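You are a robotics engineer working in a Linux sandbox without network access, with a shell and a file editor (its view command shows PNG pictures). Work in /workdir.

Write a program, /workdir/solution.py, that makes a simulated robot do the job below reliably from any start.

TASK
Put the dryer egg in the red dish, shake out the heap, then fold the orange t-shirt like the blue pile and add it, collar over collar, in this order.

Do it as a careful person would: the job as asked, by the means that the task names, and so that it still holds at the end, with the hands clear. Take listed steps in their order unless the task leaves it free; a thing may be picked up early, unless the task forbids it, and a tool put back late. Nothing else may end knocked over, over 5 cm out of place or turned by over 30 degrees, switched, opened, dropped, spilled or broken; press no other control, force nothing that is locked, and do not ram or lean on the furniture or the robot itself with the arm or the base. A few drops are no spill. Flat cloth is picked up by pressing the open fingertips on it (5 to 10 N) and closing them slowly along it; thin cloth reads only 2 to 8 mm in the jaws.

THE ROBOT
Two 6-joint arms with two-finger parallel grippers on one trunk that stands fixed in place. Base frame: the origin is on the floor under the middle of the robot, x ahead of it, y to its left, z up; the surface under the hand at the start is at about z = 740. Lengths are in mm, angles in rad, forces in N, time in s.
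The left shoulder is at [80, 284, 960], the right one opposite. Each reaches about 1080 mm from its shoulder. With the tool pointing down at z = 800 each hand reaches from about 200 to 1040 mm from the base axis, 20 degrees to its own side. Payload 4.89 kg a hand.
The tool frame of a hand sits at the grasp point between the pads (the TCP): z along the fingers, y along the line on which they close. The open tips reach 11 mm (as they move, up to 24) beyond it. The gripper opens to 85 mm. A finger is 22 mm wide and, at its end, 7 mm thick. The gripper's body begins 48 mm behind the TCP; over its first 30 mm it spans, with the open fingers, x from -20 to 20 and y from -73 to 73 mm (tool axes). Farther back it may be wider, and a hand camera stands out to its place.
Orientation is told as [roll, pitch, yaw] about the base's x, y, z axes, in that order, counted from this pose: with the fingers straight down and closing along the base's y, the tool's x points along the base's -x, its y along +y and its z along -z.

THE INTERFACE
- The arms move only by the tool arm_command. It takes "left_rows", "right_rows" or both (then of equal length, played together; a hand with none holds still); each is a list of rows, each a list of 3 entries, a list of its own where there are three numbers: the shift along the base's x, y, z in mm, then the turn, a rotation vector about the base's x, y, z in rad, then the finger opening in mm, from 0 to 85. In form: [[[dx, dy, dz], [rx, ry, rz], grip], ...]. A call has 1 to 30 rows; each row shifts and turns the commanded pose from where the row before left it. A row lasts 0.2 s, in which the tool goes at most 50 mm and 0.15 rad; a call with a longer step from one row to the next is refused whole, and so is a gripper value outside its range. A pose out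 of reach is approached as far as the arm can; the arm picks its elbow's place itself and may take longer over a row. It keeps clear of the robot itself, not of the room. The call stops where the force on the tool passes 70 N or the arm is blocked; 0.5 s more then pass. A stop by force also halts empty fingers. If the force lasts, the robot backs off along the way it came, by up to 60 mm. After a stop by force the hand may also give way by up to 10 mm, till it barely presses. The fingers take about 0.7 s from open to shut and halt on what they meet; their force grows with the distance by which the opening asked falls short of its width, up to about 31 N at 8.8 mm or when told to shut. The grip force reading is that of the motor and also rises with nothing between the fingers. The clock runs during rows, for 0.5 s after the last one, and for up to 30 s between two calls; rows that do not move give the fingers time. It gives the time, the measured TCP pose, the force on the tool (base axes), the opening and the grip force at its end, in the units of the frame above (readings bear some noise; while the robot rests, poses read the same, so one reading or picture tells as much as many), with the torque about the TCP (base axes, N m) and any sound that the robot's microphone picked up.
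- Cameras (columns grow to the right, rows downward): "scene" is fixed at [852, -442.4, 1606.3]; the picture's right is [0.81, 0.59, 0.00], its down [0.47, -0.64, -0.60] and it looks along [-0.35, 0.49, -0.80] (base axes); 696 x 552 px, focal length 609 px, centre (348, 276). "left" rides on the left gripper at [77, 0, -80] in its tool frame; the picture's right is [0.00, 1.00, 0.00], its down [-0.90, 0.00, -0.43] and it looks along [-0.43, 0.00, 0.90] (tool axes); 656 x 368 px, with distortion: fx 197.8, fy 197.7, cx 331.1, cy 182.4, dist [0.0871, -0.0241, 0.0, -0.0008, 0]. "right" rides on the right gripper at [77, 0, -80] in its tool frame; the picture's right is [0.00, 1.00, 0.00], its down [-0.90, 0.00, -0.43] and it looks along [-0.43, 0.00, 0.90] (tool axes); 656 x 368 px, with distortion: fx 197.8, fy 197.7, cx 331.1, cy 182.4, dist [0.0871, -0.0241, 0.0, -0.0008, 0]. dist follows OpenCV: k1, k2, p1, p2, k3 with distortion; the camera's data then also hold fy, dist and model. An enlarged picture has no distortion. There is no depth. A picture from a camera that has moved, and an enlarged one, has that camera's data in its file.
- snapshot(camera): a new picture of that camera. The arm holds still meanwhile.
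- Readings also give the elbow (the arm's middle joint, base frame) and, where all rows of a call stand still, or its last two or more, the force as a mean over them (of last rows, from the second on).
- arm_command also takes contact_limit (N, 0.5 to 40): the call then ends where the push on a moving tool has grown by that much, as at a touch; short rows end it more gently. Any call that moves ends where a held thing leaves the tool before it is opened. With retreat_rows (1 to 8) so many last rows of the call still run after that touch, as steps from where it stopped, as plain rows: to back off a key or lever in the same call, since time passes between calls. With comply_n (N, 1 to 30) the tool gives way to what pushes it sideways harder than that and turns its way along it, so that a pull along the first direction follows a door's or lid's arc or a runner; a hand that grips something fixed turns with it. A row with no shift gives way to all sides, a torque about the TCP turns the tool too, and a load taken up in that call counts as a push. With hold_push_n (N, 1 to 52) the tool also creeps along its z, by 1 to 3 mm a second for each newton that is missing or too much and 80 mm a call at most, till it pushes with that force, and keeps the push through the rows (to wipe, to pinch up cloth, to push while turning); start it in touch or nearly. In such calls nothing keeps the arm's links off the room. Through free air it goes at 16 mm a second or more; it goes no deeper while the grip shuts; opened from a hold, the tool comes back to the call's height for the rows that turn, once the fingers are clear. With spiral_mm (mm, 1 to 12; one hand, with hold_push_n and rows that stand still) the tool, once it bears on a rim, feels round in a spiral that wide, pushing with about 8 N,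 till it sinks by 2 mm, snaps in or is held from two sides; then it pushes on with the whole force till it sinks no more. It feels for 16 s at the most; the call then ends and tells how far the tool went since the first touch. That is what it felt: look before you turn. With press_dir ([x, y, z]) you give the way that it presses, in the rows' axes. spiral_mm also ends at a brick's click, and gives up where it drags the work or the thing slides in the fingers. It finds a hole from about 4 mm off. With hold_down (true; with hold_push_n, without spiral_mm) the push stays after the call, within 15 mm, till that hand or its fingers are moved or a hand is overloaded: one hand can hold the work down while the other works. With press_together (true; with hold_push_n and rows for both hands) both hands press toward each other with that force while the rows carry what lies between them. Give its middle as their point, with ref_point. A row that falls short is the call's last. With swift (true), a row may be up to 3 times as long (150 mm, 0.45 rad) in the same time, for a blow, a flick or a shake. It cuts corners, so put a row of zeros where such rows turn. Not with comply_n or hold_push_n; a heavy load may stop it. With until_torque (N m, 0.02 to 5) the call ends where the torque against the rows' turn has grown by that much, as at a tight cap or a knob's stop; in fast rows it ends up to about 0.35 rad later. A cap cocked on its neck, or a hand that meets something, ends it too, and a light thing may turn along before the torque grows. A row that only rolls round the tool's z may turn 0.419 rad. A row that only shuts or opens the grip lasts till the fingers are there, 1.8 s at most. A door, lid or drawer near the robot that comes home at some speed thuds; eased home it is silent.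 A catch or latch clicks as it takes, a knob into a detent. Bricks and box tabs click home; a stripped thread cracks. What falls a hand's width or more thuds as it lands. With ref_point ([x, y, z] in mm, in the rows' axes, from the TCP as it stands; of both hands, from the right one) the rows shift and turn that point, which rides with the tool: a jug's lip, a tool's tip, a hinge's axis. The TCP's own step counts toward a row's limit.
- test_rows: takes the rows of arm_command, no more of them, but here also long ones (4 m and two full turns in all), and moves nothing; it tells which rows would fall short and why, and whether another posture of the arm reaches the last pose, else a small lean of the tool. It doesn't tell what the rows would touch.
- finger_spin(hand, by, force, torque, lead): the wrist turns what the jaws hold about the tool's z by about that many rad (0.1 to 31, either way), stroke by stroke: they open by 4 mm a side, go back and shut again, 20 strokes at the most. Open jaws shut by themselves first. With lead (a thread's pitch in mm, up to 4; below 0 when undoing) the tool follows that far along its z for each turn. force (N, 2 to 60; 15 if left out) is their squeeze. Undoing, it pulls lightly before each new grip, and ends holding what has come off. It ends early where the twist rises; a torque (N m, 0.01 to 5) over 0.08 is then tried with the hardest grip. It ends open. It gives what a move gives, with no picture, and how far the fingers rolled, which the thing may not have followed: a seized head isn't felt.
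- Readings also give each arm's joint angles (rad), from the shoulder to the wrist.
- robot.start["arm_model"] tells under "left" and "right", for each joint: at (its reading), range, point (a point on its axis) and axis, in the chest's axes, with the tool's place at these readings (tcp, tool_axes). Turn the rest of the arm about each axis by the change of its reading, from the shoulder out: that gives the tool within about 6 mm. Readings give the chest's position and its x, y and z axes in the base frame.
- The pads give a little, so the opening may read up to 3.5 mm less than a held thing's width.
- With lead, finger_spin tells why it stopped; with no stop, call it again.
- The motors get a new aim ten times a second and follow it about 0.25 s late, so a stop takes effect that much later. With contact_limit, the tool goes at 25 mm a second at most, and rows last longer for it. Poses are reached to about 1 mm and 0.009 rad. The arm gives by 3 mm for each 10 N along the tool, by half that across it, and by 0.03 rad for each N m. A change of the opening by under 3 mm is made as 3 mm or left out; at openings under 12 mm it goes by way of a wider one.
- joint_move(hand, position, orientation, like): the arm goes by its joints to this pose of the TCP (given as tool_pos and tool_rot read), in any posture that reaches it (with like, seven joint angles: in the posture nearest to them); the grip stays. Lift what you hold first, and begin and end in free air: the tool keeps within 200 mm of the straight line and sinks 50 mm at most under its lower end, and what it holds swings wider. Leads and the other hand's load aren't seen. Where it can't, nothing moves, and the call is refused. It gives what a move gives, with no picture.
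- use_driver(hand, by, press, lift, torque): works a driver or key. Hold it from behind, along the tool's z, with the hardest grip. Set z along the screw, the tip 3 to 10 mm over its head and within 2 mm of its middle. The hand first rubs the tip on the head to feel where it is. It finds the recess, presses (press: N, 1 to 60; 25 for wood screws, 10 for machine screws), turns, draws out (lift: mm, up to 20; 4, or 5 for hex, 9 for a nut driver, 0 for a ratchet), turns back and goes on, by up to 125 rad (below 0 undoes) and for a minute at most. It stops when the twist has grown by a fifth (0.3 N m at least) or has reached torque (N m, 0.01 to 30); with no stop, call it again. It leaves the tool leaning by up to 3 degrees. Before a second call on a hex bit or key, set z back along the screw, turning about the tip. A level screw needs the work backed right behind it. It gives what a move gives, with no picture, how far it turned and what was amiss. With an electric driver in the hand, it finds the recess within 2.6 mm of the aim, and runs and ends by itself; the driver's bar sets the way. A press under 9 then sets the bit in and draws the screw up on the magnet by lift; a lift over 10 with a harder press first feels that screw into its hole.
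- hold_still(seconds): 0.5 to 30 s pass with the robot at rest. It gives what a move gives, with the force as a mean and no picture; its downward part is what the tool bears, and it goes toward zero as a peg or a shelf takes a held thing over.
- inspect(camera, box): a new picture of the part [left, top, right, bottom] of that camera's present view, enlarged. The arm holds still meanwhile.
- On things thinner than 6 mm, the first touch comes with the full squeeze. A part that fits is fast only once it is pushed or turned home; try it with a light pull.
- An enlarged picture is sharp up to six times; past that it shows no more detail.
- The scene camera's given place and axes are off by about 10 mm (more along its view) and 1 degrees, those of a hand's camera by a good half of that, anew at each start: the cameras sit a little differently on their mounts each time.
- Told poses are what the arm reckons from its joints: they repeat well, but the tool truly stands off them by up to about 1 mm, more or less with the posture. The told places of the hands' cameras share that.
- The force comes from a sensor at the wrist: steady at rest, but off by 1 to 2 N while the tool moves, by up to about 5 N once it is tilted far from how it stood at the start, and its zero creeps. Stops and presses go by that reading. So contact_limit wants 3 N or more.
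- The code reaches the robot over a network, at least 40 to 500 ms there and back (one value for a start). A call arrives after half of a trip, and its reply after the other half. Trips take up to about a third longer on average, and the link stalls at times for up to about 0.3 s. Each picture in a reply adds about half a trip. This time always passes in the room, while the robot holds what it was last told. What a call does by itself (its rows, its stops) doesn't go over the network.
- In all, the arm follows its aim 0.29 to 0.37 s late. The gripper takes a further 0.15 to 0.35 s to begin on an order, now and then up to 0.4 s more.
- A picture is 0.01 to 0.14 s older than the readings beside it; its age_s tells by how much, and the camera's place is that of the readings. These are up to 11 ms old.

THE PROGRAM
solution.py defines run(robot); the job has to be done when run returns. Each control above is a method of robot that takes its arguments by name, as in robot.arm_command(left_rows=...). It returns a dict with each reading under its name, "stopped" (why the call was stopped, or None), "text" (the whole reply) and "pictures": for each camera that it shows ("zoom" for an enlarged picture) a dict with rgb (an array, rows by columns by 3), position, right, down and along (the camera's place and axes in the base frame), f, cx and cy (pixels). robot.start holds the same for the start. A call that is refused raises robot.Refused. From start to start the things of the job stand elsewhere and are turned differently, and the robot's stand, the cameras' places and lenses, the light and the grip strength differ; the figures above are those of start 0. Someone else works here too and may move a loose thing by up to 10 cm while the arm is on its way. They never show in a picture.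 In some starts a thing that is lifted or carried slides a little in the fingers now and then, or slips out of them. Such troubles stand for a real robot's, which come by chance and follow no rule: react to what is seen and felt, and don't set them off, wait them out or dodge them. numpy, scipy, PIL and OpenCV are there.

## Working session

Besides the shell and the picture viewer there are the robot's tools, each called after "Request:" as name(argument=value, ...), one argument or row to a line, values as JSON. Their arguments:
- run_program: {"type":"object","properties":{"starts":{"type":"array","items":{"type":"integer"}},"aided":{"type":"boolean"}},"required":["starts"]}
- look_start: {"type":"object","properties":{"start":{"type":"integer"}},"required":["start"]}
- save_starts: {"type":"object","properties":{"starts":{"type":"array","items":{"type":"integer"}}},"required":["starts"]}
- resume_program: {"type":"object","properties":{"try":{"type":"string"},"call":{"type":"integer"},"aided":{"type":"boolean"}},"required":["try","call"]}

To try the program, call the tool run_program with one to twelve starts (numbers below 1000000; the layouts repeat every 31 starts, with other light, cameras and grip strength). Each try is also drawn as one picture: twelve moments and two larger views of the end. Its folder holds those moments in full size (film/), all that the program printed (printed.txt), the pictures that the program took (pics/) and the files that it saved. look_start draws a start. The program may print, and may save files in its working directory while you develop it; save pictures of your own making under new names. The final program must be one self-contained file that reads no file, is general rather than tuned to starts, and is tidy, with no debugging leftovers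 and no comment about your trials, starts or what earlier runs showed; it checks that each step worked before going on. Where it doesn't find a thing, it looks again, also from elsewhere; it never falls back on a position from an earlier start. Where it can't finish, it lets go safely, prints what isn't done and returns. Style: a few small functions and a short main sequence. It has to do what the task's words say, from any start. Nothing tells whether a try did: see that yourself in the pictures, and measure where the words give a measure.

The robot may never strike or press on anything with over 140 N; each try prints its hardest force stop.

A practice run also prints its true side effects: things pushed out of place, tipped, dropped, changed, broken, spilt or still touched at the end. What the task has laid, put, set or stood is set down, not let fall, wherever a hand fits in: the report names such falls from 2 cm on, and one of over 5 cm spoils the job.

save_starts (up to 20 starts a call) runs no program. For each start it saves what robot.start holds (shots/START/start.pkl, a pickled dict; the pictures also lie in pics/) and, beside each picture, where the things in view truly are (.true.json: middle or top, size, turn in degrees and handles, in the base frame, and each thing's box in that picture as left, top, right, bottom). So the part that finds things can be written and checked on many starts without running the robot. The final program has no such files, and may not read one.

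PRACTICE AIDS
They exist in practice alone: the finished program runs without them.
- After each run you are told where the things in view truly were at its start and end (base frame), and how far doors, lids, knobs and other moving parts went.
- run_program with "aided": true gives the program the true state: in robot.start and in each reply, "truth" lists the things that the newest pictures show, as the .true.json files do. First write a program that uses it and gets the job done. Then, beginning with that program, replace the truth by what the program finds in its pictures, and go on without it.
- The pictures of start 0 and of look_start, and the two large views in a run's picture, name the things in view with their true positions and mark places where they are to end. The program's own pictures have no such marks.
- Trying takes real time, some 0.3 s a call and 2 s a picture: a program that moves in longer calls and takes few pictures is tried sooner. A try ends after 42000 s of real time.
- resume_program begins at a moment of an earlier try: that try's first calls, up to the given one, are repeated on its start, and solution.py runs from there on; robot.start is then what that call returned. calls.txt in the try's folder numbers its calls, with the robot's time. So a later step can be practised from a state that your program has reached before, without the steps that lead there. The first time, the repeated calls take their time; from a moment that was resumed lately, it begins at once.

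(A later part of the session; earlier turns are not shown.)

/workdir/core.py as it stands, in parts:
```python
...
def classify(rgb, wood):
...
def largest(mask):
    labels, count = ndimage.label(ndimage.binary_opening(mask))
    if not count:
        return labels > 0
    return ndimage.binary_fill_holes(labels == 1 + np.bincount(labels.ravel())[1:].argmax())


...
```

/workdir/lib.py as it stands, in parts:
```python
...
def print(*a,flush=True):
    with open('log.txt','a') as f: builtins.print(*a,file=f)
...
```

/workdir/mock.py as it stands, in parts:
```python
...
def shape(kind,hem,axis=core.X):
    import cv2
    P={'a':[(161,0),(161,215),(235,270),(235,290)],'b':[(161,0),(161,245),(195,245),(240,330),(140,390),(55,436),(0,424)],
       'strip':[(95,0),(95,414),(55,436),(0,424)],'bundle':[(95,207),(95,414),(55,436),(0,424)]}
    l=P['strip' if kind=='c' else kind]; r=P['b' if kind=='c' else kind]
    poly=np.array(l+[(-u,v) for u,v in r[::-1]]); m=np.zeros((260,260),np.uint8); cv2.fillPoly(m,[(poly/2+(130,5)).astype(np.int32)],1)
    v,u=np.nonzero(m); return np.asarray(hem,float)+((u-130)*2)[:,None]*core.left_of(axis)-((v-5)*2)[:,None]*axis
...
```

Request:
run_program(
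  starts=[12,43,74,105,136,167],
  aided=true,
)

```text
start 12: the program ran to its end; ended at 159 s after 69 calls; force stops 0; side effects: none; picture: runs/013_start12/film.png
truly, at the start (base frame, mm): dryer egg middle [414.0, -89.0, 761.0], turned 178.0 degrees; egg dish top [431.0, -332.0, 745.0], turned -74.0 degrees; orange t-shirt middle [550.0, 349.0, 770.0], its own corners (two of the hem, then the upper outer ends) [[516.0, 344.0, 748.0], [540.0, 332.0, 741.0], [591.0, 254.0, 741.0], [541.0, 452.0, 742.0]], the middle of its top edge [596.0, 358.0, 742.0], 21% lying open; folded blue t-shirt middle [668.0, -313.0, 771.0], turned -91.0 degrees; folded blue t-shirt middle [666.0, -312.0, 750.0], turned -94.0 degrees; red dish middle [431.0, -332.0, 755.0], turned -74.0 degrees
truly, at the end (base frame, mm): dryer egg middle [414.0, -89.0, 761.0], turned 178.0 degrees; egg dish top [431.0, -332.0, 745.0], turned -74.0 degrees; orange t-shirt middle [707.0, -317.0, 799.0], its own corners (two of the hem, then the upper outer ends) [[749.0, -266.0, 783.0], [771.0, -384.0, 780.0], [840.0, -347.0, 788.0], [794.0, -232.0, 742.0]], the middle of its top edge [759.0, -332.0, 786.0], 30% lying open; red dish middle [431.0, -332.0, 755.0], turned -74.0 degrees; folded blue t-shirt middle [668.0, -314.0, 771.0], turned -92.0 degrees; folded blue t-shirt middle [666.0, -312.0, 750.0], turned -94.0 degrees

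start 43: the program ran to its end; ended at 144 s after 69 calls; force stops 0; side effects: none; picture: runs/013_start43/film.png
truly, at the start (base frame, mm): dryer egg middle [414.0, -89.0, 761.0], turned 178.0 degrees; egg dish top [431.0, -332.0, 745.0], turned -74.0 degrees; orange t-shirt middle [550.0, 349.0, 770.0], its own corners (two of the hem, then the upper outer ends) [[516.0, 344.0, 748.0], [540.0, 332.0, 741.0], [591.0, 254.0, 741.0], [541.0, 452.0, 742.0]], the middle of its top edge [596.0, 358.0, 742.0], 21% lying open; folded blue t-shirt middle [668.0, -313.0, 771.0], turned -91.0 degrees; folded blue t-shirt middle [666.0, -312.0, 750.0], turned -94.0 degrees; red dish middle [431.0, -332.0, 755.0], turned -74.0 degrees
truly, at the end (base frame, mm): dryer egg middle [414.0, -89.0, 761.0], turned 178.0 degrees; egg dish top [431.0, -332.0, 745.0], turned -74.0 degrees; orange t-shirt middle [594.0, -237.0, 783.0], its own corners (two of the hem, then the upper outer ends) [[500.0, -55.0, 745.0], [643.0, -96.0, 757.0], [622.0, -302.0, 787.0], [569.0, -177.0, 777.0]], the middle of its top edge [738.0, -315.0, 792.0], 38% lying open; red dish middle [431.0, -332.0, 755.0], turned -74.0 degrees; folded blue t-shirt middle [675.0, -314.0, 771.0], turned -91.0 degrees; folded blue t-shirt middle [672.0, -312.0, 750.0], turned -94.0 degrees

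start 74: the program crashed; ended at 39 s after 18 calls; force stops 0; side effects: child tee is still touched; picture: runs/013_start74/film.png
truly, at the start (base frame, mm): dryer egg middle [414.0, -89.0, 761.0], turned 178.0 degrees; egg dish top [431.0, -332.0, 745.0], turned -74.0 degrees; orange t-shirt middle [550.0, 349.0, 770.0], its own corners (two of the hem, then the upper outer ends) [[516.0, 344.0, 748.0], [540.0, 332.0, 741.0], [591.0, 254.0, 741.0], [541.0, 452.0, 742.0]], the middle of its top edge [596.0, 358.0, 742.0], 21% lying open; folded blue t-shirt middle [668.0, -313.0, 771.0], turned -91.0 degrees; folded blue t-shirt middle [666.0, -312.0, 750.0], turned -94.0 degrees; red dish middle [431.0, -332.0, 755.0], turned -74.0 degrees
truly, at the end (base frame, mm): dryer egg middle [414.0, -89.0, 761.0], turned 178.0 degrees; egg dish top [431.0, -332.0, 745.0], turned -74.0 degrees; orange t-shirt middle [550.0, 329.0, 910.0], its own corners (two of the hem, then the upper outer ends) [[503.0, 293.0, 831.0], [533.0, 316.0, 742.0], [595.0, 395.0, 751.0], [560.0, 353.0, 1097.0]], the middle of its top edge [536.0, 345.0, 918.0], 13% lying open; folded blue t-shirt middle [668.0, -313.0, 771.0], turned -91.0 degrees; folded blue t-shirt middle [666.0, -312.0, 750.0], turned -94.0 degrees
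Traceback (most recent call last):
  File "solution.py", line 18, in run
    c.move(dict(left=pose(a+u*40+140*Z,ang-np.pi),right=pose(b-u*40+140*Z,ang)),both(560,355,215))
    ~~~~~~^^^^^^^^^^^^^^^^^^^^^^^^^^^^^^^^^^^^^^^^^^^^^^^^^^^^^^^^^^^^^^^^^^^^^^^^^^^^^^^^^^^^^^^^
  File "/workdir/core.py", line 224, in move
    raise Trouble(reason)
core.Trouble: stopped in row 11 (right hand): the held thing left the tool; the commanded pose is now the measured one

start 105: the program ran to its end; ended at 158 s after 69 calls; force stops 0; side effects: none; picture: runs/013_start105/film.png
truly, at the start (base frame, mm): dryer egg middle [414.0, -89.0, 761.0], turned 178.0 degrees; egg dish top [432.0, -332.0, 745.0], turned -74.0 degrees; orange t-shirt middle [549.0, 349.0, 770.0], its own corners (two of the hem, then the upper outer ends) [[516.0, 344.0, 748.0], [540.0, 333.0, 741.0], [591.0, 254.0, 741.0], [541.0, 453.0, 742.0]], the middle of its top edge [596.0, 358.0, 742.0], 21% lying open; folded blue t-shirt middle [668.0, -313.0, 771.0], turned -91.0 degrees; red dish middle [432.0, -332.0, 755.0], turned -74.0 degrees; folded blue t-shirt middle [666.0, -312.0, 750.0], turned -94.0 degrees
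truly, at the end (base frame, mm): dryer egg middle [414.0, -89.0, 761.0], turned 178.0 degrees; egg dish top [432.0, -332.0, 745.0], turned -74.0 degrees; orange t-shirt middle [588.0, -248.0, 781.0], its own corners (two of the hem, then the upper outer ends) [[462.0, -50.0, 759.0], [659.0, -117.0, 742.0], [530.0, -374.0, 751.0], [522.0, -283.0, 812.0]], the middle of its top edge [734.0, -318.0, 786.0], 42% lying open; red dish middle [432.0, -332.0, 755.0], turned -74.0 degrees; folded blue t-shirt middle [673.0, -313.0, 771.0], turned -91.0 degrees; folded blue t-shirt middle [671.0, -312.0, 750.0], turned -94.0 degrees

start 136: the program ran to its end; ended at 156 s after 72 calls; force stops 0; side effects: none; picture: runs/013_start136/film.png
truly, at the start (base frame, mm): dryer egg middle [414.0, -89.0, 761.0], turned 178.0 degrees; egg dish top [431.0, -332.0, 745.0], turned -74.0 degrees; orange t-shirt middle [550.0, 349.0, 770.0], its own corners (two of the hem, then the upper outer ends) [[516.0, 344.0, 748.0], [540.0, 332.0, 741.0], [591.0, 254.0, 741.0], [541.0, 452.0, 742.0]], the middle of its top edge [596.0, 358.0, 742.0], 21% lying open; folded blue t-shirt middle [668.0, -313.0, 771.0], turned -91.0 degrees; folded blue t-shirt middle [666.0, -312.0, 750.0], turned -94.0 degrees; red dish middle [431.0, -332.0, 755.0], turned -74.0 degrees
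truly, at the end (base frame, mm): dryer egg middle [414.0, -89.0, 761.0], turned 178.0 degrees; egg dish top [431.0, -332.0, 745.0], turned -74.0 degrees; orange t-shirt middle [705.0, -310.0, 801.0], its own corners (two of the hem, then the upper outer ends) [[766.0, -302.0, 799.0], [704.0, -371.0, 783.0], [818.0, -323.0, 785.0], [804.0, -254.0, 743.0]], the middle of its top edge [739.0, -267.0, 783.0], 25% lying open; folded blue t-shirt middle [661.0, -313.0, 771.0], turned -91.0 degrees; red dish middle [431.0, -332.0, 755.0], turned -74.0 degrees; folded blue t-shirt middle [660.0, -312.0, 750.0], turned -94.0 degrees

start 167: the program ran to its end; ended at 149 s after 72 calls; force stops 0; side effects: none; picture: runs/013_start167/film.png
truly, at the start (base frame, mm): dryer egg middle [414.0, -89.0, 761.0], turned 178.0 degrees; egg dish top [431.0, -332.0, 745.0], turned -74.0 degrees; orange t-shirt middle [550.0, 349.0, 770.0], its own corners (two of the hem, then the upper outer ends) [[516.0, 344.0, 748.0], [540.0, 332.0, 741.0], [591.0, 254.0, 741.0], [541.0, 452.0, 742.0]], the middle of its top edge [596.0, 358.0, 742.0], 21% lying open; folded blue t-shirt middle [668.0, -313.0, 771.0], turned -91.0 degrees; red dish middle [431.0, -332.0, 755.0], turned -74.0 degrees; folded blue t-shirt middle [666.0, -312.0, 750.0], turned -94.0 degrees
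truly, at the end (base frame, mm): dryer egg middle [414.0, -89.0, 761.0], turned 178.0 degrees; egg dish top [431.0, -332.0, 745.0], turned -74.0 degrees; orange t-shirt middle [581.0, -266.0, 780.0], its own corners (two of the hem, then the upper outer ends) [[479.0, -88.0, 752.0], [609.0, -176.0, 752.0], [552.0, -333.0, 754.0], [600.0, -226.0, 803.0]], the middle of its top edge [738.0, -339.0, 798.0], 35% lying open; red dish middle [431.0, -332.0, 755.0], turned -74.0 degrees; folded blue t-shirt middle [671.0, -314.0, 771.0], turned -91.0 degrees; folded blue t-shirt middle [669.0, -312.0, 750.0], turned -94.0 degrees
```

```bash
cd /workdir; cat > mont2.py <<'EOF'
"""rows = runs, columns = chosen top views; each cropped round the orange blob"""
import sys,glob,cv2,numpy as np,re,pickle
sys.path.insert(0,'/workdir'); import core
runs=sorted(glob.glob('runs/'+sys.argv[1]),key=lambda f:[int(x) for x in re.findall(r'\d+',f)])
cols=[int(c) for c in sys.argv[2].split(',')]; S=int(sys.argv[3]); span=float(sys.argv[4]) if len(sys.argv)>4 else 540
out=[]
for r in runs:
    row=[]; fs=sorted(glob.glob(r+'/top_*.pkl'))
    for c in cols:
        try: f=fs[c-1 if c>0 else c]
        except IndexError: row.append(np.zeros((S,S,3),np.uint8)); continue
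        o,step,rgb=pickle.load(open(f,'rb')); m=core.largest(core.classify(rgb,np.array([.19,.31]))==core.SHIRT)
        v,u=np.nonzero(m) if m.any() else (np.array([len(m)/2]),)*2; cv,cu=(v.min()+v.max())/2,(u.min()+u.max())/2; k=span/step/S
        im=cv2.warpAffine(rgb,np.array([[k,0,cu-k*S/2],[0,k,cv-k*S/2]]),(S,S),flags=cv2.INTER_CUBIC|cv2.WARP_INVERSE_MAP)
        for ax,cc in((0,cv),(1,cu)):
            for w in range(-1500,1500,100):
                p=int(((o[ax]-w)/step-cc)/k+S/2)
                if 0<=p<S:
                    if ax==0: im[p,::5]=(0,0,255); cv2.putText(im,str(w),(1,p-2),0,0.33,(0,0,255),1)
                    else: im[::5,p]=(0,0,255); cv2.putText(im,str(w),(p+1,10),0,0.33,(0,0,255),1)
        t=r.split('start')[-1]+':'+f[-6:-4]; cv2.putText(im,t,(30,S-5),0,0.5,(0,0,0),3); cv2.putText(im,t,(30,S-5),0,0.5,(0,255,0),1); row.append(im)
    if any(x.any() for x in row): out.append(row)
if len(sys.argv)>5:
    n=int(sys.argv[5]); L=[x for r in out for x in r]
    while len(L)%n: L.append(L[0]*0)
    out=[L[i:i+n] for i in range(0,len(L),n)]
cv2.imwrite('tmp/v.png',np.vstack([np.hstack(r) for r in out])[...,::-1])
EOF
python mont2.py '013_*' 1,2,3,4,5,6 300; cut -c1-260 runs/013_start12/log.txt | sed -n '8,200p'
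```

```text
13 [21.6|23] photograph<calibrate L[ 380  540 1044] r[0.0, 0.0, 0.0] w85.3 F[-0.1  0.4  0.4] R[ 435 -248 1082] r[0.0, -0.3, 0.75] w85.3 F[-1.4  0.3 -0.1] 
cal [-3.6  1.4  4.3] [-0.6 -0.3  0.1] [ 0.4 -2.4 -0.7] 1.347160227496147
15 [24.9|27]  R[ 561  100 1024] r[0.0, 0.0, 1.82] w40.0 F[-0.4  0.3  0.3] 
16 [28.6|44] pinch L[529 440 765] r[-0.0, 0.0, -1.33] w40.5 F[-1.1  0.5  4.8] R[600 254 766] r[0.0, 0.0, 1.82] w40.5 F[-0.8 -0.6  7.8] 
17 [34.4|218] pinch L[530 440 766] r[0.0, -0.0, -1.33] w5.6 F[-0.2 -1.3 11.3] R[600 254 768] r[0.0, -0.0, 1.82] w5.2 F[-2.6 -0.3  8.5] 
18 [37.4|307]  L[ 560  345 1119] r[0.0, -0.0, -1.57] w3.2 F[ 0.  -0.6  0.1] R[ 560  -86 1120] r[0.0, 0.0, 1.57] w4.8 F[-0.3  0.6 -0.7] 
19 [39.2|350]  L[ 559  363 1119] r[0.0, -0.0, -1.57] w3.2 F[ 0.3 -2.4  0.3] R[ 561 -103 1120] r[0.0, 0.0, 1.58] w4.3 F[-0.1  2.5 -0.5] stopped in row 3 (left hand): the force on the tool changed by as much as was asked; the commanded pose now lies on the row's
20 [43.5|459]  L[492 353 769] r[0.0, 0.01, -1.57] w3.2 F[ 3.  -0.3 10.8] R[491 -93 767] r[-0.01, 0.0, 1.57] w4.8 F[ 0.8 -0.4  5.5] 
21 [47.1|543] let_go L[491 353 771] r[0.0, 0.0, -1.57] w45.2 F[ 0.4 -0.2  0.9] R[490 -93 768] r[-0.01, 0.0, 1.57] w44.4 F[0.  0.1 0.1] 
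22 [48.2|563] let_go L[491 353 836] r[-0.0, 0.0, -1.57] w45.2 F[ 0.3  0.4 -0.1] R[490 -93 836] r[0.0, -0.0, 1.57] w44.4 F[-0.2 -0.1 -0.2] 
23 [51.1|568] photograph<find L[ 380  540 1044] r[-0.0, 0.0, -1.57] w45.2 F[ 0.2 -0.4 -0.2] R[ 566   77 1250] r[0.0, -0.1, 0.77] w85.3 F[-0.5 -0.5 -0.3] 
24    shirt {'centre': [574, 117, 745], 'corners': [[740, -48, 751], [764, 257, 748], [490, 368, 753], [491, -103, 756]], 'top_z': 768.0, 'own_corners': [[764, 257, 748], [740, -48, 751], [527, -101, 754], [506, 365, 745]], 'lies_open': 0.66, 'neck': [612, 137
hem [763.2 258.2   0. ] [740.4 -47.4   0. ]
25 [55.3|579] pinch L[759 244 764] r[-0.0, 0.0, -1.65] w45.2 F[0.5 0.3 2.6] R[738 -32 764] r[0.0, -0.0, 1.49] w44.4 F[-0.1 -0.2  5.1] 
26 [56.9|603] pinch L[759 244 766] r[-0.01, 0.0, -1.65] w3.6 F[-1.3  0.3  7.3] R[738 -32 766] r[0.0, 0.0, 1.5] w2.4 F[-1.6 -0.4  8.8] 
27 [60.8|664]  L[ 501  269 1224] r[-0.01, 0.01, -1.58] w3.2 F[ 0.  -0.2 -0.2] R[ 500   -8 1224] r[0.0, 0.0, 1.57] w2.4 F[ 0.1  0.2 -0.8] 
28 [64.9|721]  L[852 268 766] r[-0.01, 0.01, -1.58] w3.2 F[-1.4 -0.2  4.2] R[850  -8 766] r[0.0, 0.0, 1.57] w2.4 F[-1.3  0.4  4.5] 
29 [68.8|777] let_go L[851 268 766] r[-0.01, 0.0, -1.58] w45.6 F[-0.2  0.   0.3] R[850  -8 767] r[0.0, 0.0, 1.57] w45.2 F[-0.6  0.1 -0.3] 
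30 [70.0|787] let_go L[851 268 834] r[-0.01, 0.0, -1.58] w45.6 F[0.3 0.1 0.4] R[850  -8 834] r[0.0, 0.0, 1.57] w45.2 F[ 0.  -0.6 -0.3] 
31 [73.6|791] photograph<find L[ 380  539 1045] r[-0.01, 0.0, -1.58] w45.6 F[ 0.2 -0.1 -0.1] R[ 595   78 1251] r[0.0, -0.1, 0.75] w85.3 F[-0.9  0.  -0.2] 
32    shirt {'centre': [642, 123, 745], 'corners': [[497, -51, 748], [862, -31, 745], [862, 281, 749], [500, 305, 760]], 'top_z': 775.0, 'own_corners': [[862, 281, 749], [862, -31, 745], [561, -61, 741], [556, 283, 741]], 'lies_open': 0.92, 'neck': [445, 127, 
frame [862.2 283.8   0. ] [864.1 -29.    0. ] [438.5 133.7   0. ] 312.7556204530943 424.7353110863781
edges {'left': array([847.5, 283. ,   0. ]), 'right': array([546. , 317.5,   0. ])}
33 [78.3|796]  L[840 284 918] r[-0.01, -0.32, -0.02] w42.4 F[ 0.5 -1.3 -0.2] R[534 318 917] r[0.0, -0.52, -0.02] w42.0 F[-2.6 -0.9 -0.1] 
34 [80.4|804] pinch<fold L[848 279 764] r[-0.0, 0.0, -0.02] w42.8 F[0.2 0.1 1.9] R[543 314 767] r[0.0, -0.13, -0.02] w42.4 F[-1.5 -0.3  4.9] 
35 [82.0|831] pinch<fold L[848 279 766] r[-0.01, 0.0, -0.02] w2.4 F[ 0.6 -0.7  4.2] R[544 314 768] r[-0.0, -0.13, -0.02] w2.8 F[-1.2 -1.6  7.3] 
36 [85.5|893] fold L[847 198 770] r[0.5, 0.01, -0.01] w2.4 F[-3.  -1.2 -1.8] R[544 173 770] r[0.5, 0.0, -0.02] w2.8 F[-0.1 -0.7  1.3] 
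37 [87.1|926] let_go<fold L[847 197 771] r[0.49, 0.0, -0.01] w45.6 F[-2.2 -1.7  0. ] R[544 172 771] r[0.5, 0.0, -0.02] w46.1 F[ 0.6 -1.2  3.3] 
38 [89.1|944] let_go<fold L[847 165 831] r[0.49, 0.01, -0.01] w44.8 F[-2.5 -1.4 -3. ] R[543 139 832] r[0.5, 0.0, -0.02] w45.2 F[-0.2 -0.5  0. ] 
39 [92.9|947] photograph<find L[ 380  540 1044] r[-0.0, 0.0, -0.02] w44.8 F[ 0.4 -0.5  0.5] R[ 594   79 1251] r[0.0, -0.1, 0.74] w85.3 F[-0.7 -0.2 -0.1] 
40    shirt {'centre': [645, 112, 746], 'corners': [[503, -47, 747], [872, -17, 747], [869, 236, 752], [464, 229, 744]], 'top_z': 777.0, 'own_corners': [[864, 196, 750], [872, -17, 747], [567, -60, 741], [548, 206, 763]], 'lies_open': 0.76, 'neck': [447, 126, 
frame [872.  237.6   0. ] [872.8 -16.2   0. ] [438.5 137.1   0. ] 312.7556204530943 433.7987125271674
edges {'right': array([855.4, -20.6,   0. ]), 'left': array([553.8, -80. ,   0. ])}
41 [97.9|953]  L[554 -80 915] r[-0.0, 0.0, 0.0] w42.0 F[-0.4  0.1  0.3] R[854 -20 917] r[0.0, -0.06, 0.01] w41.6 F[-0.4  0.3  0.3] 
42 [100.6|977] pinch<fold L[554 -75 764] r[-0.0, 0.0, 0.0] w42.0 F[ 0.2 -0.1  2.3] R[856 -16 765] r[0.0, -0.0, 0.0] w42.0 F[-0.3  0.2  2.4] 
43 [102.4|1006] pinch<fold L[554 -75 766] r[-0.01, 0.0, 0.0] w2.4 F[0.2 0.9 5.2] R[856 -16 767] r[-0.0, -0.0, 0.0] w3.2 F[-0.2  1.3  4.9] 
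44 [106.6|1080] fold L[552 130 773] r[-0.51, 0.0, 0.0] w2.4 F[3.  1.  4.6] R[844  74 777] r[-0.55, -0.4, 0.24] w2.8 F[-2.8 -0.6  0.5] 
45 [108.4|1108] let_go<fold L[552 130 774] r[-0.51, 0.0, 0.0] w45.6 F[2.8 0.6 6.4] R[844  74 777] r[-0.54, -0.4, 0.24] w44.8 F[-2.6 -1.1  0.4] 
46 [109.6|1123] let_go<fold L[552 164 835] r[-0.51, 0.0, 0.0] w45.6 F[2.9 0.8 3.7] R[813 104 832] r[-0.55, -0.4, 0.24] w44.8 F[-2.5 -1.   0. ] 
47 [112.8|1127] photograph<find L[ 380  539 1044] r[-0.01, 0.0, 0.01] w45.6 F[-0.3 -0.1  0.1] R[ 594   78 1253] r[-0.0, -0.1, 0.75] w84.8 F[-0.3 -0.1 -0.6] 
48    shirt {'centre': [647, 132, 747], 'corners': [[462, 40, 743], [872, 27, 753], [871, 234, 752], [464, 230, 744]], 'top_z': 777.0, 'own_corners': [[867, 194, 750], [870, 73, 753], [572, 117, 751], [549, 206, 763]], 'lies_open': 0.59, 'neck': [448, 126, 742
strip [873.1 235.    0. ] [875.   29.9   0. ] [438.5 137.6   0. ]
49 [117.8|1132]  L[872 229 915] r[-0.01, 0.0, -1.59] w45.6 F[ 0.2 -0.3  0.6] R[868  35 917] r[-0.18, -0.1, 1.57] w44.0 F[-0.8 -0.4  0. ] 
50 [119.8|1144] pinch<fold L[867 198 765] r[-0.01, 0.0, -1.59] w45.6 F[-0.1 -0.2  4.7] R[868  59 768] r[0.0, -0.33, 1.56] w44.0 F[ 0.2 -0.4  2.9] 
51 [121.7|1177] pinch<fold L[867 198 768] r[-0.01, 0.0, -1.59] w3.2 F[-1.1  0.   8.3] R[868  59 770] r[0.0, -0.33, 1.56] w3.2 F[-0.9 -0.2  5.2] 
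52 [126.6|1271] fold L[514 202 776] r[0.49, 0.0, -1.58] w3.2 F[ 0.8 -1.9  0.3] R[509  72 777] r[-0.5, -0.01, 1.56] w3.2 F[-1.9 -0.9  0.3] 
53 [128.2|1299] let_go<fold L[514 202 777] r[0.49, 0.0, -1.58] w45.2 F[ 1.5 -1.9  1.5] R[509  72 777] r[-0.5, -0.01, 1.56] w45.2 F[-1.9 -1.1  1.3] 
54 [130.2|1325] let_go<fold L[481 202 836] r[0.49, 0.0, -1.58] w45.2 F[ 0.4 -1.9 -0.6] R[475  72 839] r[-0.5, -0.0, 1.56] w45.2 F[-2.2 -0.5 -0.6] 
55 [132.9|1328] photograph<find L[ 381  540 1045] r[-0.0, 0.0, -1.59] w45.2 F[-0.2 -0.4  0.4] R[ 554  143 1064] r[0.0, -0.0, 0.85] w85.3 F[-0.1 -0.5 -0.7] 
56    shirt {'centre': [578, 136, 752], 'corners': [[678, 29, 751], [681, 229, 755], [468, 241, 744], [463, 42, 751]], 'top_z': 782.0, 'own_corners': [[498, 202, 756], [499, 80, 751], [571, 124, 748], [550, 212, 759]], 'lies_open': 0.33, 'neck': [449, 134, 742
bundle [561.  137.5   0. ] (np.float64(253.3942022420644), np.float64(213.31398443374508))
57 [136.2|1341] pinch R[683 132 765] r[0.0, -0.0, 1.52] w50.8 F[-0.6 -0.7  3.9] 
58 [138.2|1376] pinch R[683 132 768] r[-0.0, -0.0, 1.52] w3.6 F[-0.9 -0.5  9.5] 
hang 222.90115507988543
59 [141.4|1430]  R[ 516  140 1079] r[-0.0, 0.0, 1.52] w3.6 F[-0.3 -0.1 -0.8] 
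61 [145.8|1490]  R[ 826 -316 1076] r[0.0, -0.0, 1.55] w3.6 F[-0.3  0.  -0.7] 
63 [149.7|1545]  R[ 568 -311  812] r[-0.6, -0.0, 1.55] w3.6 F[-2.1 -1.3  0.1] 
64 [151.5|1566] let_go R[ 568 -311  812] r[-0.6, -0.0, 1.55] w49.6 F[-2.7 -1.3 -0.5] 
65 [152.8|1569] let_go R[ 529 -311  869] r[-0.6, -0.0, 1.55] w49.6 F[-2.7 -1.4 -0.5] 
66 [156.4|1572] photograph<find L[ 381  540 1045] r[-0.01, 0.0, -1.59] w45.2 F[ 0.3 -0.1  0.1] R[ 676 -312 1108] r[-0.0, -0.0, 0.17] w85.3 F[-0.3 -0.4 -0.9] 
67    shirt {'centre': [707, -317, 799], 'corners': [[669, -443, 765], [843, -358, 787], [792, -214, 751], [579, -276, 803]], 'top_z': 830.0, 'own_corners': [[749, -266, 783], [771, -384, 780], [840, -347, 788], [794, -232, 742]], 'lies_open': 0.3, 'neck': [75
68 [159.0|1575] photograph L[ 381  540 1045] r[-0.01, 0.0, -1.59] w45.2 F[0.1 0.1 0.7] R[ 526 -313  984] r[-0.0, -0.7, -0.0] w85.3 F[-3.2 -2.  -0.7] 
69    shirt {'centre': [707, -317, 799], 'corners': [[669, -443, 765], [843, -358, 787], [792, -214, 751], [579, -276, 803]], 'top_z': 830.0, 'own_corners': [[749, -266, 783], [771, -384, 780], [840, -347, 788], [794, -232, 742]], 'lies_open': 0.3, 'neck': [75
```

View /workdir/tmp/v.png

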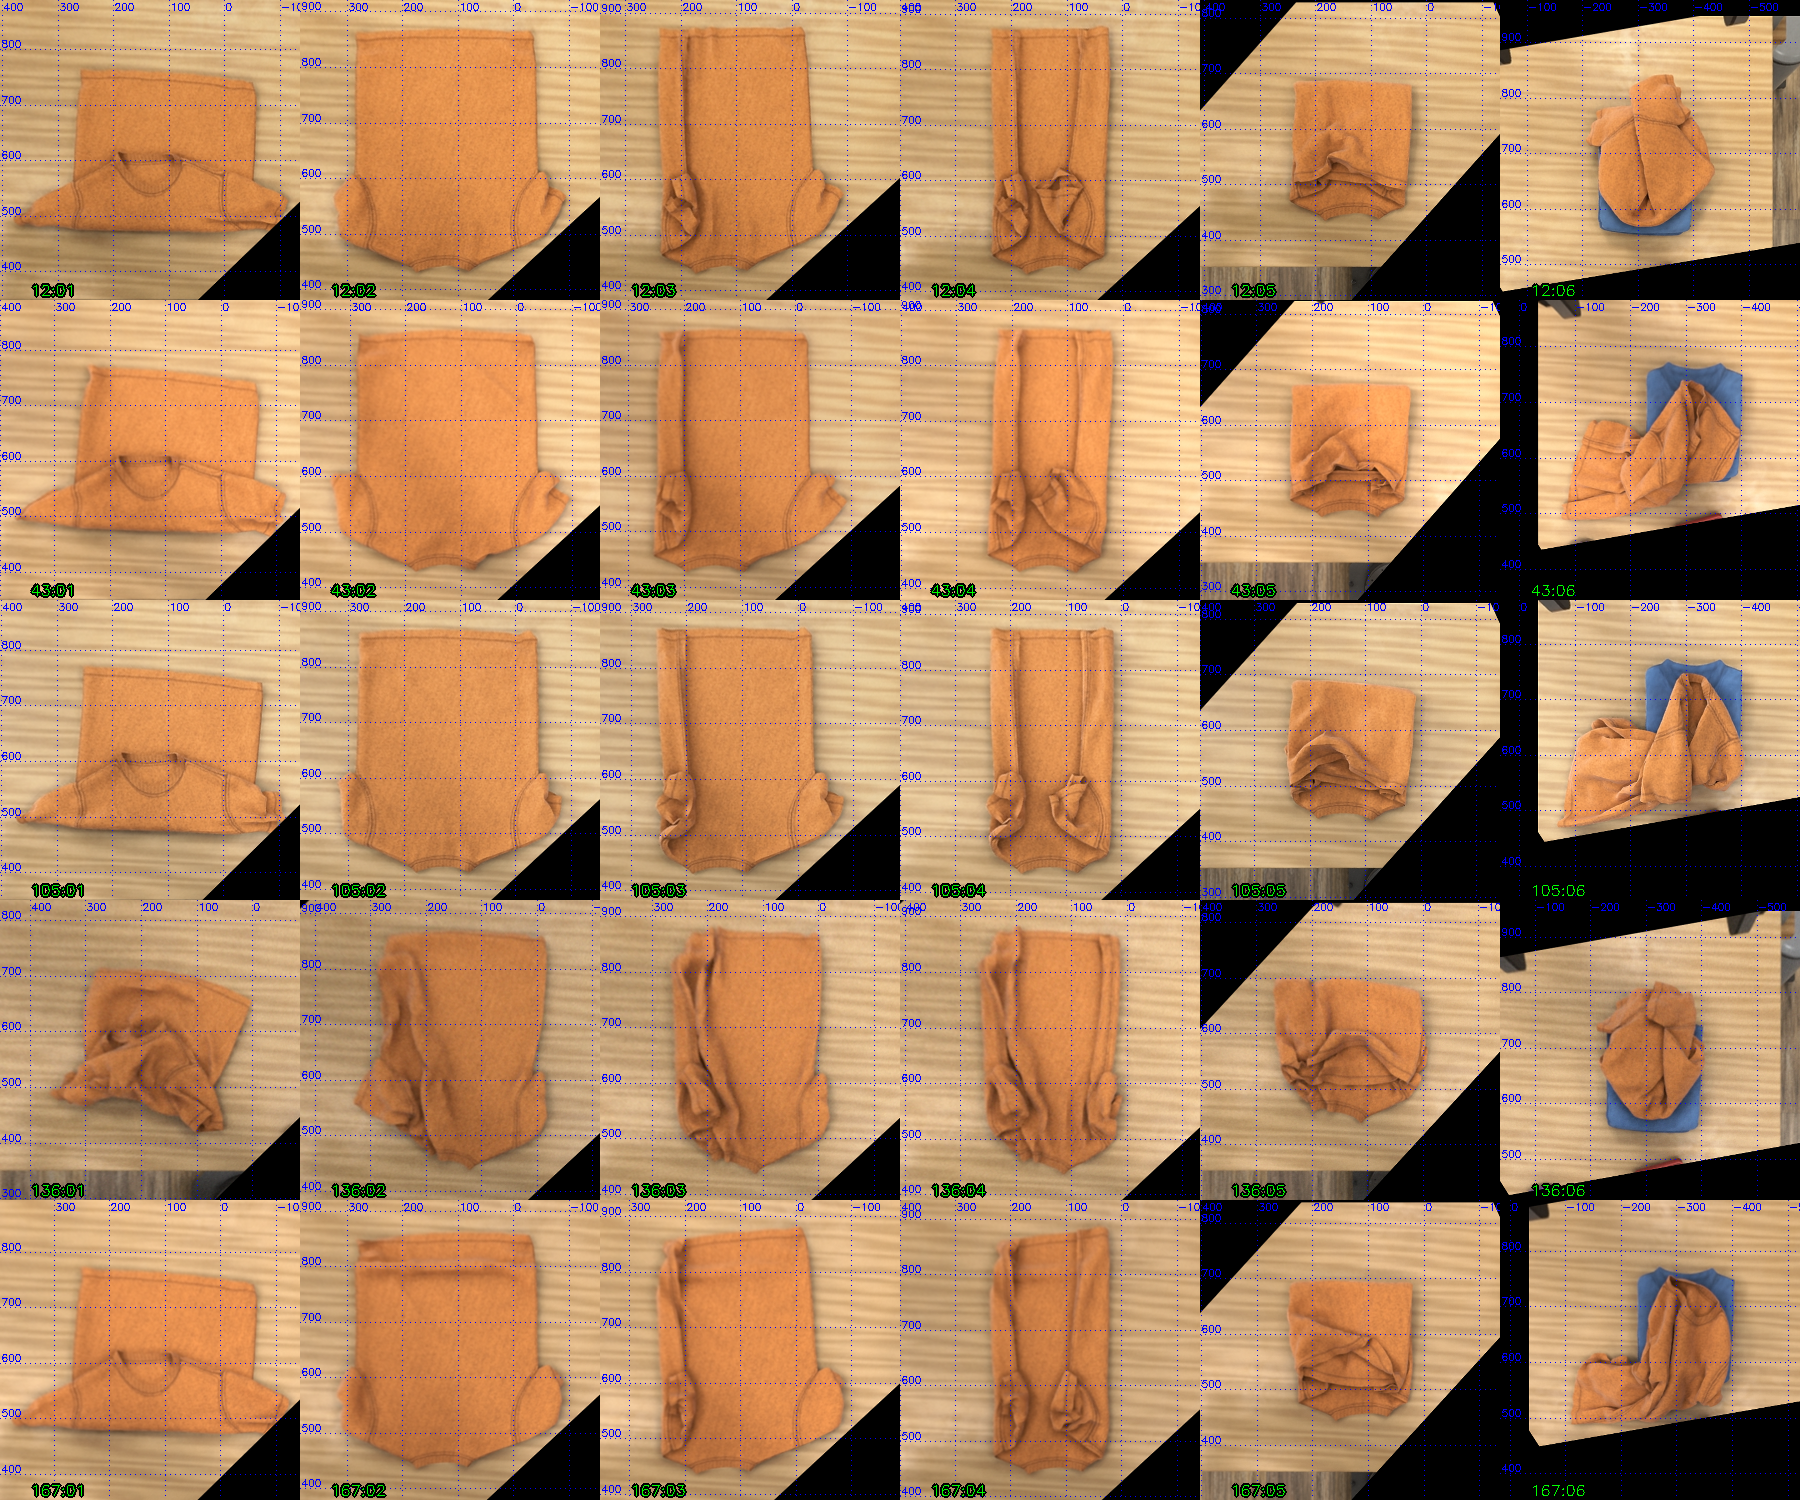

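```bash
cd /workdir; python - <<'EOF'
import json,glob,pickle,numpy as np,cv2
P={}
for f in glob.glob('shots/*/pics/*.true.json'):
    s=int(f.split('/')[1])%31
    for t in json.load(open(f))['things']:
        if t['name']=='folded blue t-shirt' and t['centre'][2]>765: P.setdefault(s,{})['pile']=(t['centre'][:2],t['yaw'])
        if t['name']=='red dish': P.setdefault(s,{})['dish']=t['centre'][:2]
        if t['name']=='orange t-shirt': P.setdefault(s,{})['heap']=t['centre'][:2]
for s in range(1,9):
    T=pickle.load(open(f'runs/012_start{s}/data.pkl','rb'))['truth']; t=T['folded blue t-shirt']; P[s]['pile']=(t['centre'][:2],t['yaw']); P[s]['dish']=T['red dish']['centre'][:2]
B=np.array([60,420])
for s in sorted(P):
    d=P[s]; e=''
    if 'pile' not in d and 'dish' in d: d['pile']=([d['dish'][0]+220,d['dish'][1]],-90); e='~'
    if 'pile' in d:
        c=np.array(d['pile'][0]); a=np.radians(d['pile'][1]+90); v=np.array([np.cos(a),np.sin(a)]); u=np.array([-v[1],v[0]])
        D=lambda p,q:round(np.linalg.norm(c+p*v+q*u-B))
        print(s,e,c.astype(int),round(np.degrees(a)),'dish',d.get('dish'),'heap',d.get('heap'),'| near-right',D(-85,-70),'far-left',D(93,65),'near-left',D(-85,65))
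    else: print(s,d)
pickle.dump(P,open('tmp/layouts.pkl','wb'))
ims=[]
for r,k in(('12',4),('12',5),('105',5)):
    fs=sorted(glob.glob(f'runs/013_start{r}/pics/*zoom*.png')); ims.append(cv2.resize(cv2.imread(fs[6+k]),None,fx=1,fy=1))
cv2.imwrite('tmp/v.png',np.hstack(ims))
EOF
ls runs/013_start12/pics runs/013_start12/film | head -60 | tr '\n' ' '
```

```text
runs/013_start12/film: 00_0s.png 01_12s.png 02_25s.png 03_43s.png 04_57s.png 05_70s.png 06_93s.png 07_107s.png 08_120s.png 09_136s.png 10_146s.png 11_159s.png  runs/013_start12/pics: 000_left.json 000_left.png 000_right.json 000_right.png 000_scene.json 000_scene.png 002_zoom.json 002_zoom.png 005_zoom.json 005_zoom.png 007_zoom.json 007_zoom.png 010_zoom.json 010_zoom.png 012_zoom.json 012_zoom.png 015_zoom.json 015_zoom.png 017_zoom.json 017_zoom.png 031_zoom.json 031_zoom.png 042_zoom.json 042_zoom.png 053_zoom.json 053_zoom.png 064_zoom.json 064_zoom.png 074_zoom.json 074_zoom.png 079_scene.json 079_scene.png 081_scene.json 081_scene.png 087_zoom.json 087_zoom.png 089_zoom.json 089_zoom.png Traceback (most recent call last):
  File "<stdin>", line 10, in <module>
KeyError: 'folded blue t-shirt'
```

View /workdir/tmp/v.png

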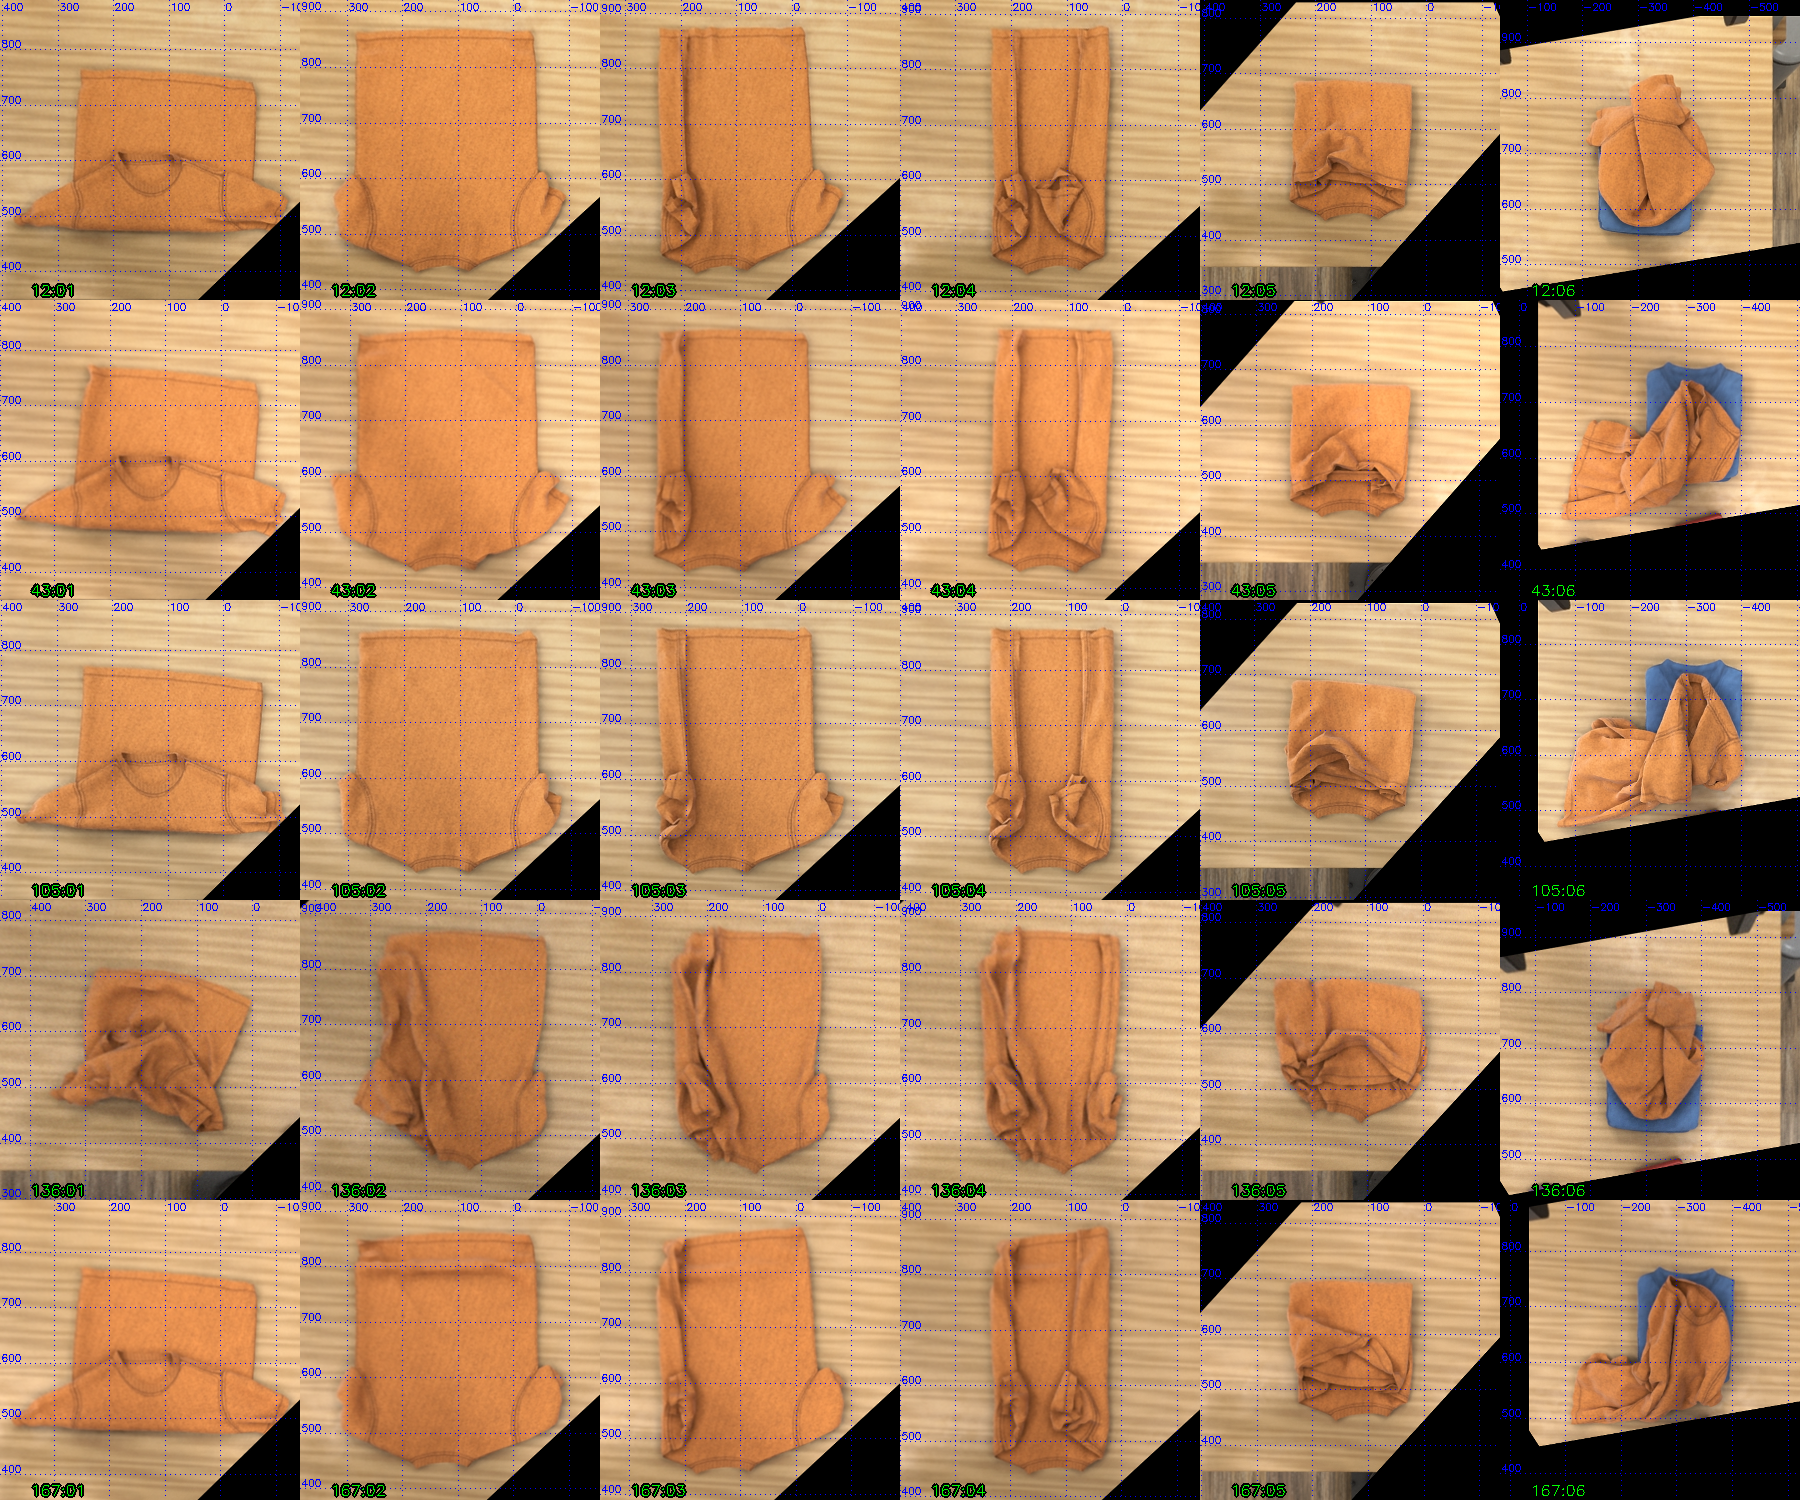

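```bash
cd /workdir; python - <<'EOF'
import json,glob,pickle,numpy as np,cv2
P={}
for f in glob.glob('shots/*/pics/*.true.json'):
    s=int(f.split('/')[1])%31
    for t in json.load(open(f))['things']:
        if t['name']=='folded blue t-shirt' and t['centre'][2]>765: P.setdefault(s,{})['pile']=(t['centre'][:2],t['yaw'])
        if t['name']=='red dish': P.setdefault(s,{})['dish']=t['centre'][:2]
        if t['name']=='orange t-shirt': P.setdefault(s,{})['heap']=t['centre'][:2]
        if t['name']=='dryer egg': P.setdefault(s,{})['egg']=t['centre'][:2]
for s,p in {1:([1077,-143],-53),2:([666,-384],-81),3:([551,-780],-92),4:([521,-727],-109),5:([797,-241],-90),6:([819,-314],-101),7:([644,-194],-90),8:([822,-296],-109)}.items(): P[s]['pile']=p
B=np.array([60,420])
for s in sorted(P):
    d=P[s]; e=''
    if 'pile' not in d and 'dish' in d: d['pile']=([d['dish'][0]+220,d['dish'][1]],-90); e='~'
    if 'pile' in d:
        c=np.array(d['pile'][0]); a=np.radians(d['pile'][1]+90); v=np.array([np.cos(a),np.sin(a)]); u=np.array([-v[1],v[0]])
        D=lambda p,q:round(np.linalg.norm(c+p*v+q*u-B))
        I=lambda k:np.array(d.get(k,0)).astype(int)
        print(s,e,c.astype(int),round(np.degrees(a)),'dish',I('dish'),'heap',I('heap'),'| NR',D(-85,-70),'FL',D(93,65),'NL',D(-85,65))
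    else: print(s,d)
pickle.dump(P,open('tmp/layouts.pkl','wb'))
ims=[cv2.imread(f) for f in('runs/013_start12/pics/064_zoom.png','runs/013_start12/pics/074_zoom.png')]
sc=[cv2.imread(f)[:419,:656] for f in('runs/013_start12/pics/079_scene.png','runs/013_start12/film/09_136s.png')]
print([i.shape for i in ims+sc])
h=min(i.shape[0] for i in ims); w=min(i.shape[1] for i in ims+sc)
cv2.imwrite('tmp/v.png',np.vstack([np.hstack([i[:h,:w] for i in ims]),np.hstack([cv2.resize(i,(w,419)) for i in sc])]))
EOF
```

```text
0  [ 796 -290] 2 dish [ 585 -289] heap [723 395] | NR 1020 FL 1047 NL 917
1  [1077 -143] 37 dish [ 891 -288] heap [533 276] | NR 1196 FL 1146 NL 1070
2  [ 666 -384] 9 dish [ 445 -354] heap [584 329] | NR 1034 FL 999 NL 911
3  [ 551 -780] -2 dish [ 319 -754] heap [ 510 -157] | NR 1330 FL 1280 NL 1203
4  [ 521 -727] -19 dish [ 281 -708] heap [483 -93] | NR 1238 FL 1253 NL 1132
5  [ 797 -241] 0 dish [ 583 -245] heap [683 394] | NR 980 FL 1022 NL 883
6  [ 819 -314] -11 dish [ 585 -338] heap [802 353] | NR 1028 FL 1103 NL 949
7  [ 644 -194] 0 dish [ 435 -191] heap [646 492] | NR 847 FL 872 NL 742
8  [ 822 -296] -19 dish [ 600 -318] heap [712 365] | NR 1002 FL 1108 NL 942
9  [ 749 -407] -3 dish [ 540 -390] heap [675 221] | NR 1076 FL 1098 NL 971
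10  [ 723 -285] 7 dish [ 507 -287] heap [612 286] | NR 980 FL 977 NL 866
11  [ 667 -305] 12 dish [ 442 -302] heap [575 263] | NR 974 FL 938 NL 849
12  [ 668 -313] -1 dish [ 431 -332] heap [550 349] | NR 956 FL 970 NL 848
13  [ 712 -222] 7 dish [ 489 -225] heap [635 402] | NR 924 FL 929 NL 812
14  [ 609 -322] -10 dish [ 382 -339] heap [525 356] | NR 916 FL 952 NL 817
15  [ 673 -361] 17 dish [ 453 -368] heap [650 326] | NR 1033 FL 972 NL 903
16 ~ [ 839 -312] 0 dish [ 619 -312] heap [802 325] | NR 1061 FL 1098 NL 963
17  [ 820 -335] -9 dish [ 595 -330] heap [705 393] | NR 1049 FL 1114 NL 964
18  [ 577 -372] -11 dish 0 heap [475 325] | NR 943 FL 970 NL 840
19  [ 662 -342] -14 dish [ 443 -345] heap [636 341] | NR 953 FL 1011 NL 864
20  [ 704 -270] 3 dish [ 490 -281] heap [696 413] | NR 949 FL 961 NL 840
21  [ 666 -356] -7 dish [ 432 -337] heap [659 303] | NR 980 FL 1011 NL 879
22  [ 617 -315] 16 dish [ 388 -282] heap [523 337] | NR 963 FL 902 NL 833
23  [ 669 -216] -11 dish [ 426 -204] heap [655 466] | NR 858 FL 925 NL 774
24  [ 665 -483] 1 dish [ 463 -440] heap [642 183] | NR 1105 FL 1089 NL 987
25  [ 804 -417] 2 dish [ 583 -400] heap [704 238] | NR 1125 FL 1135 NL 1016
26  [ 628 -320] -21 dish [ 391 -281] heap [511 288] | NR 903 FL 984 NL 826
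27  [ 818 -212] 3 dish [ 585 -213] heap [719 433] | NR 978 FL 1017 NL 880
28  [ 665 -289] 12 dish [ 420 -324] heap [657 320] | NR 959 FL 926 NL 836
29  [ 759 -339] -12 dish [ 520 -380] heap [734 335] | NR 1009 FL 1075 NL 925
30  [ 806 -416] 13 dish [ 587 -420] heap [807 209] | NR 1146 FL 1114 NL 1023
[(373, 656, 3), (373, 656, 3), (419, 656, 3), (400, 640, 3)]
```

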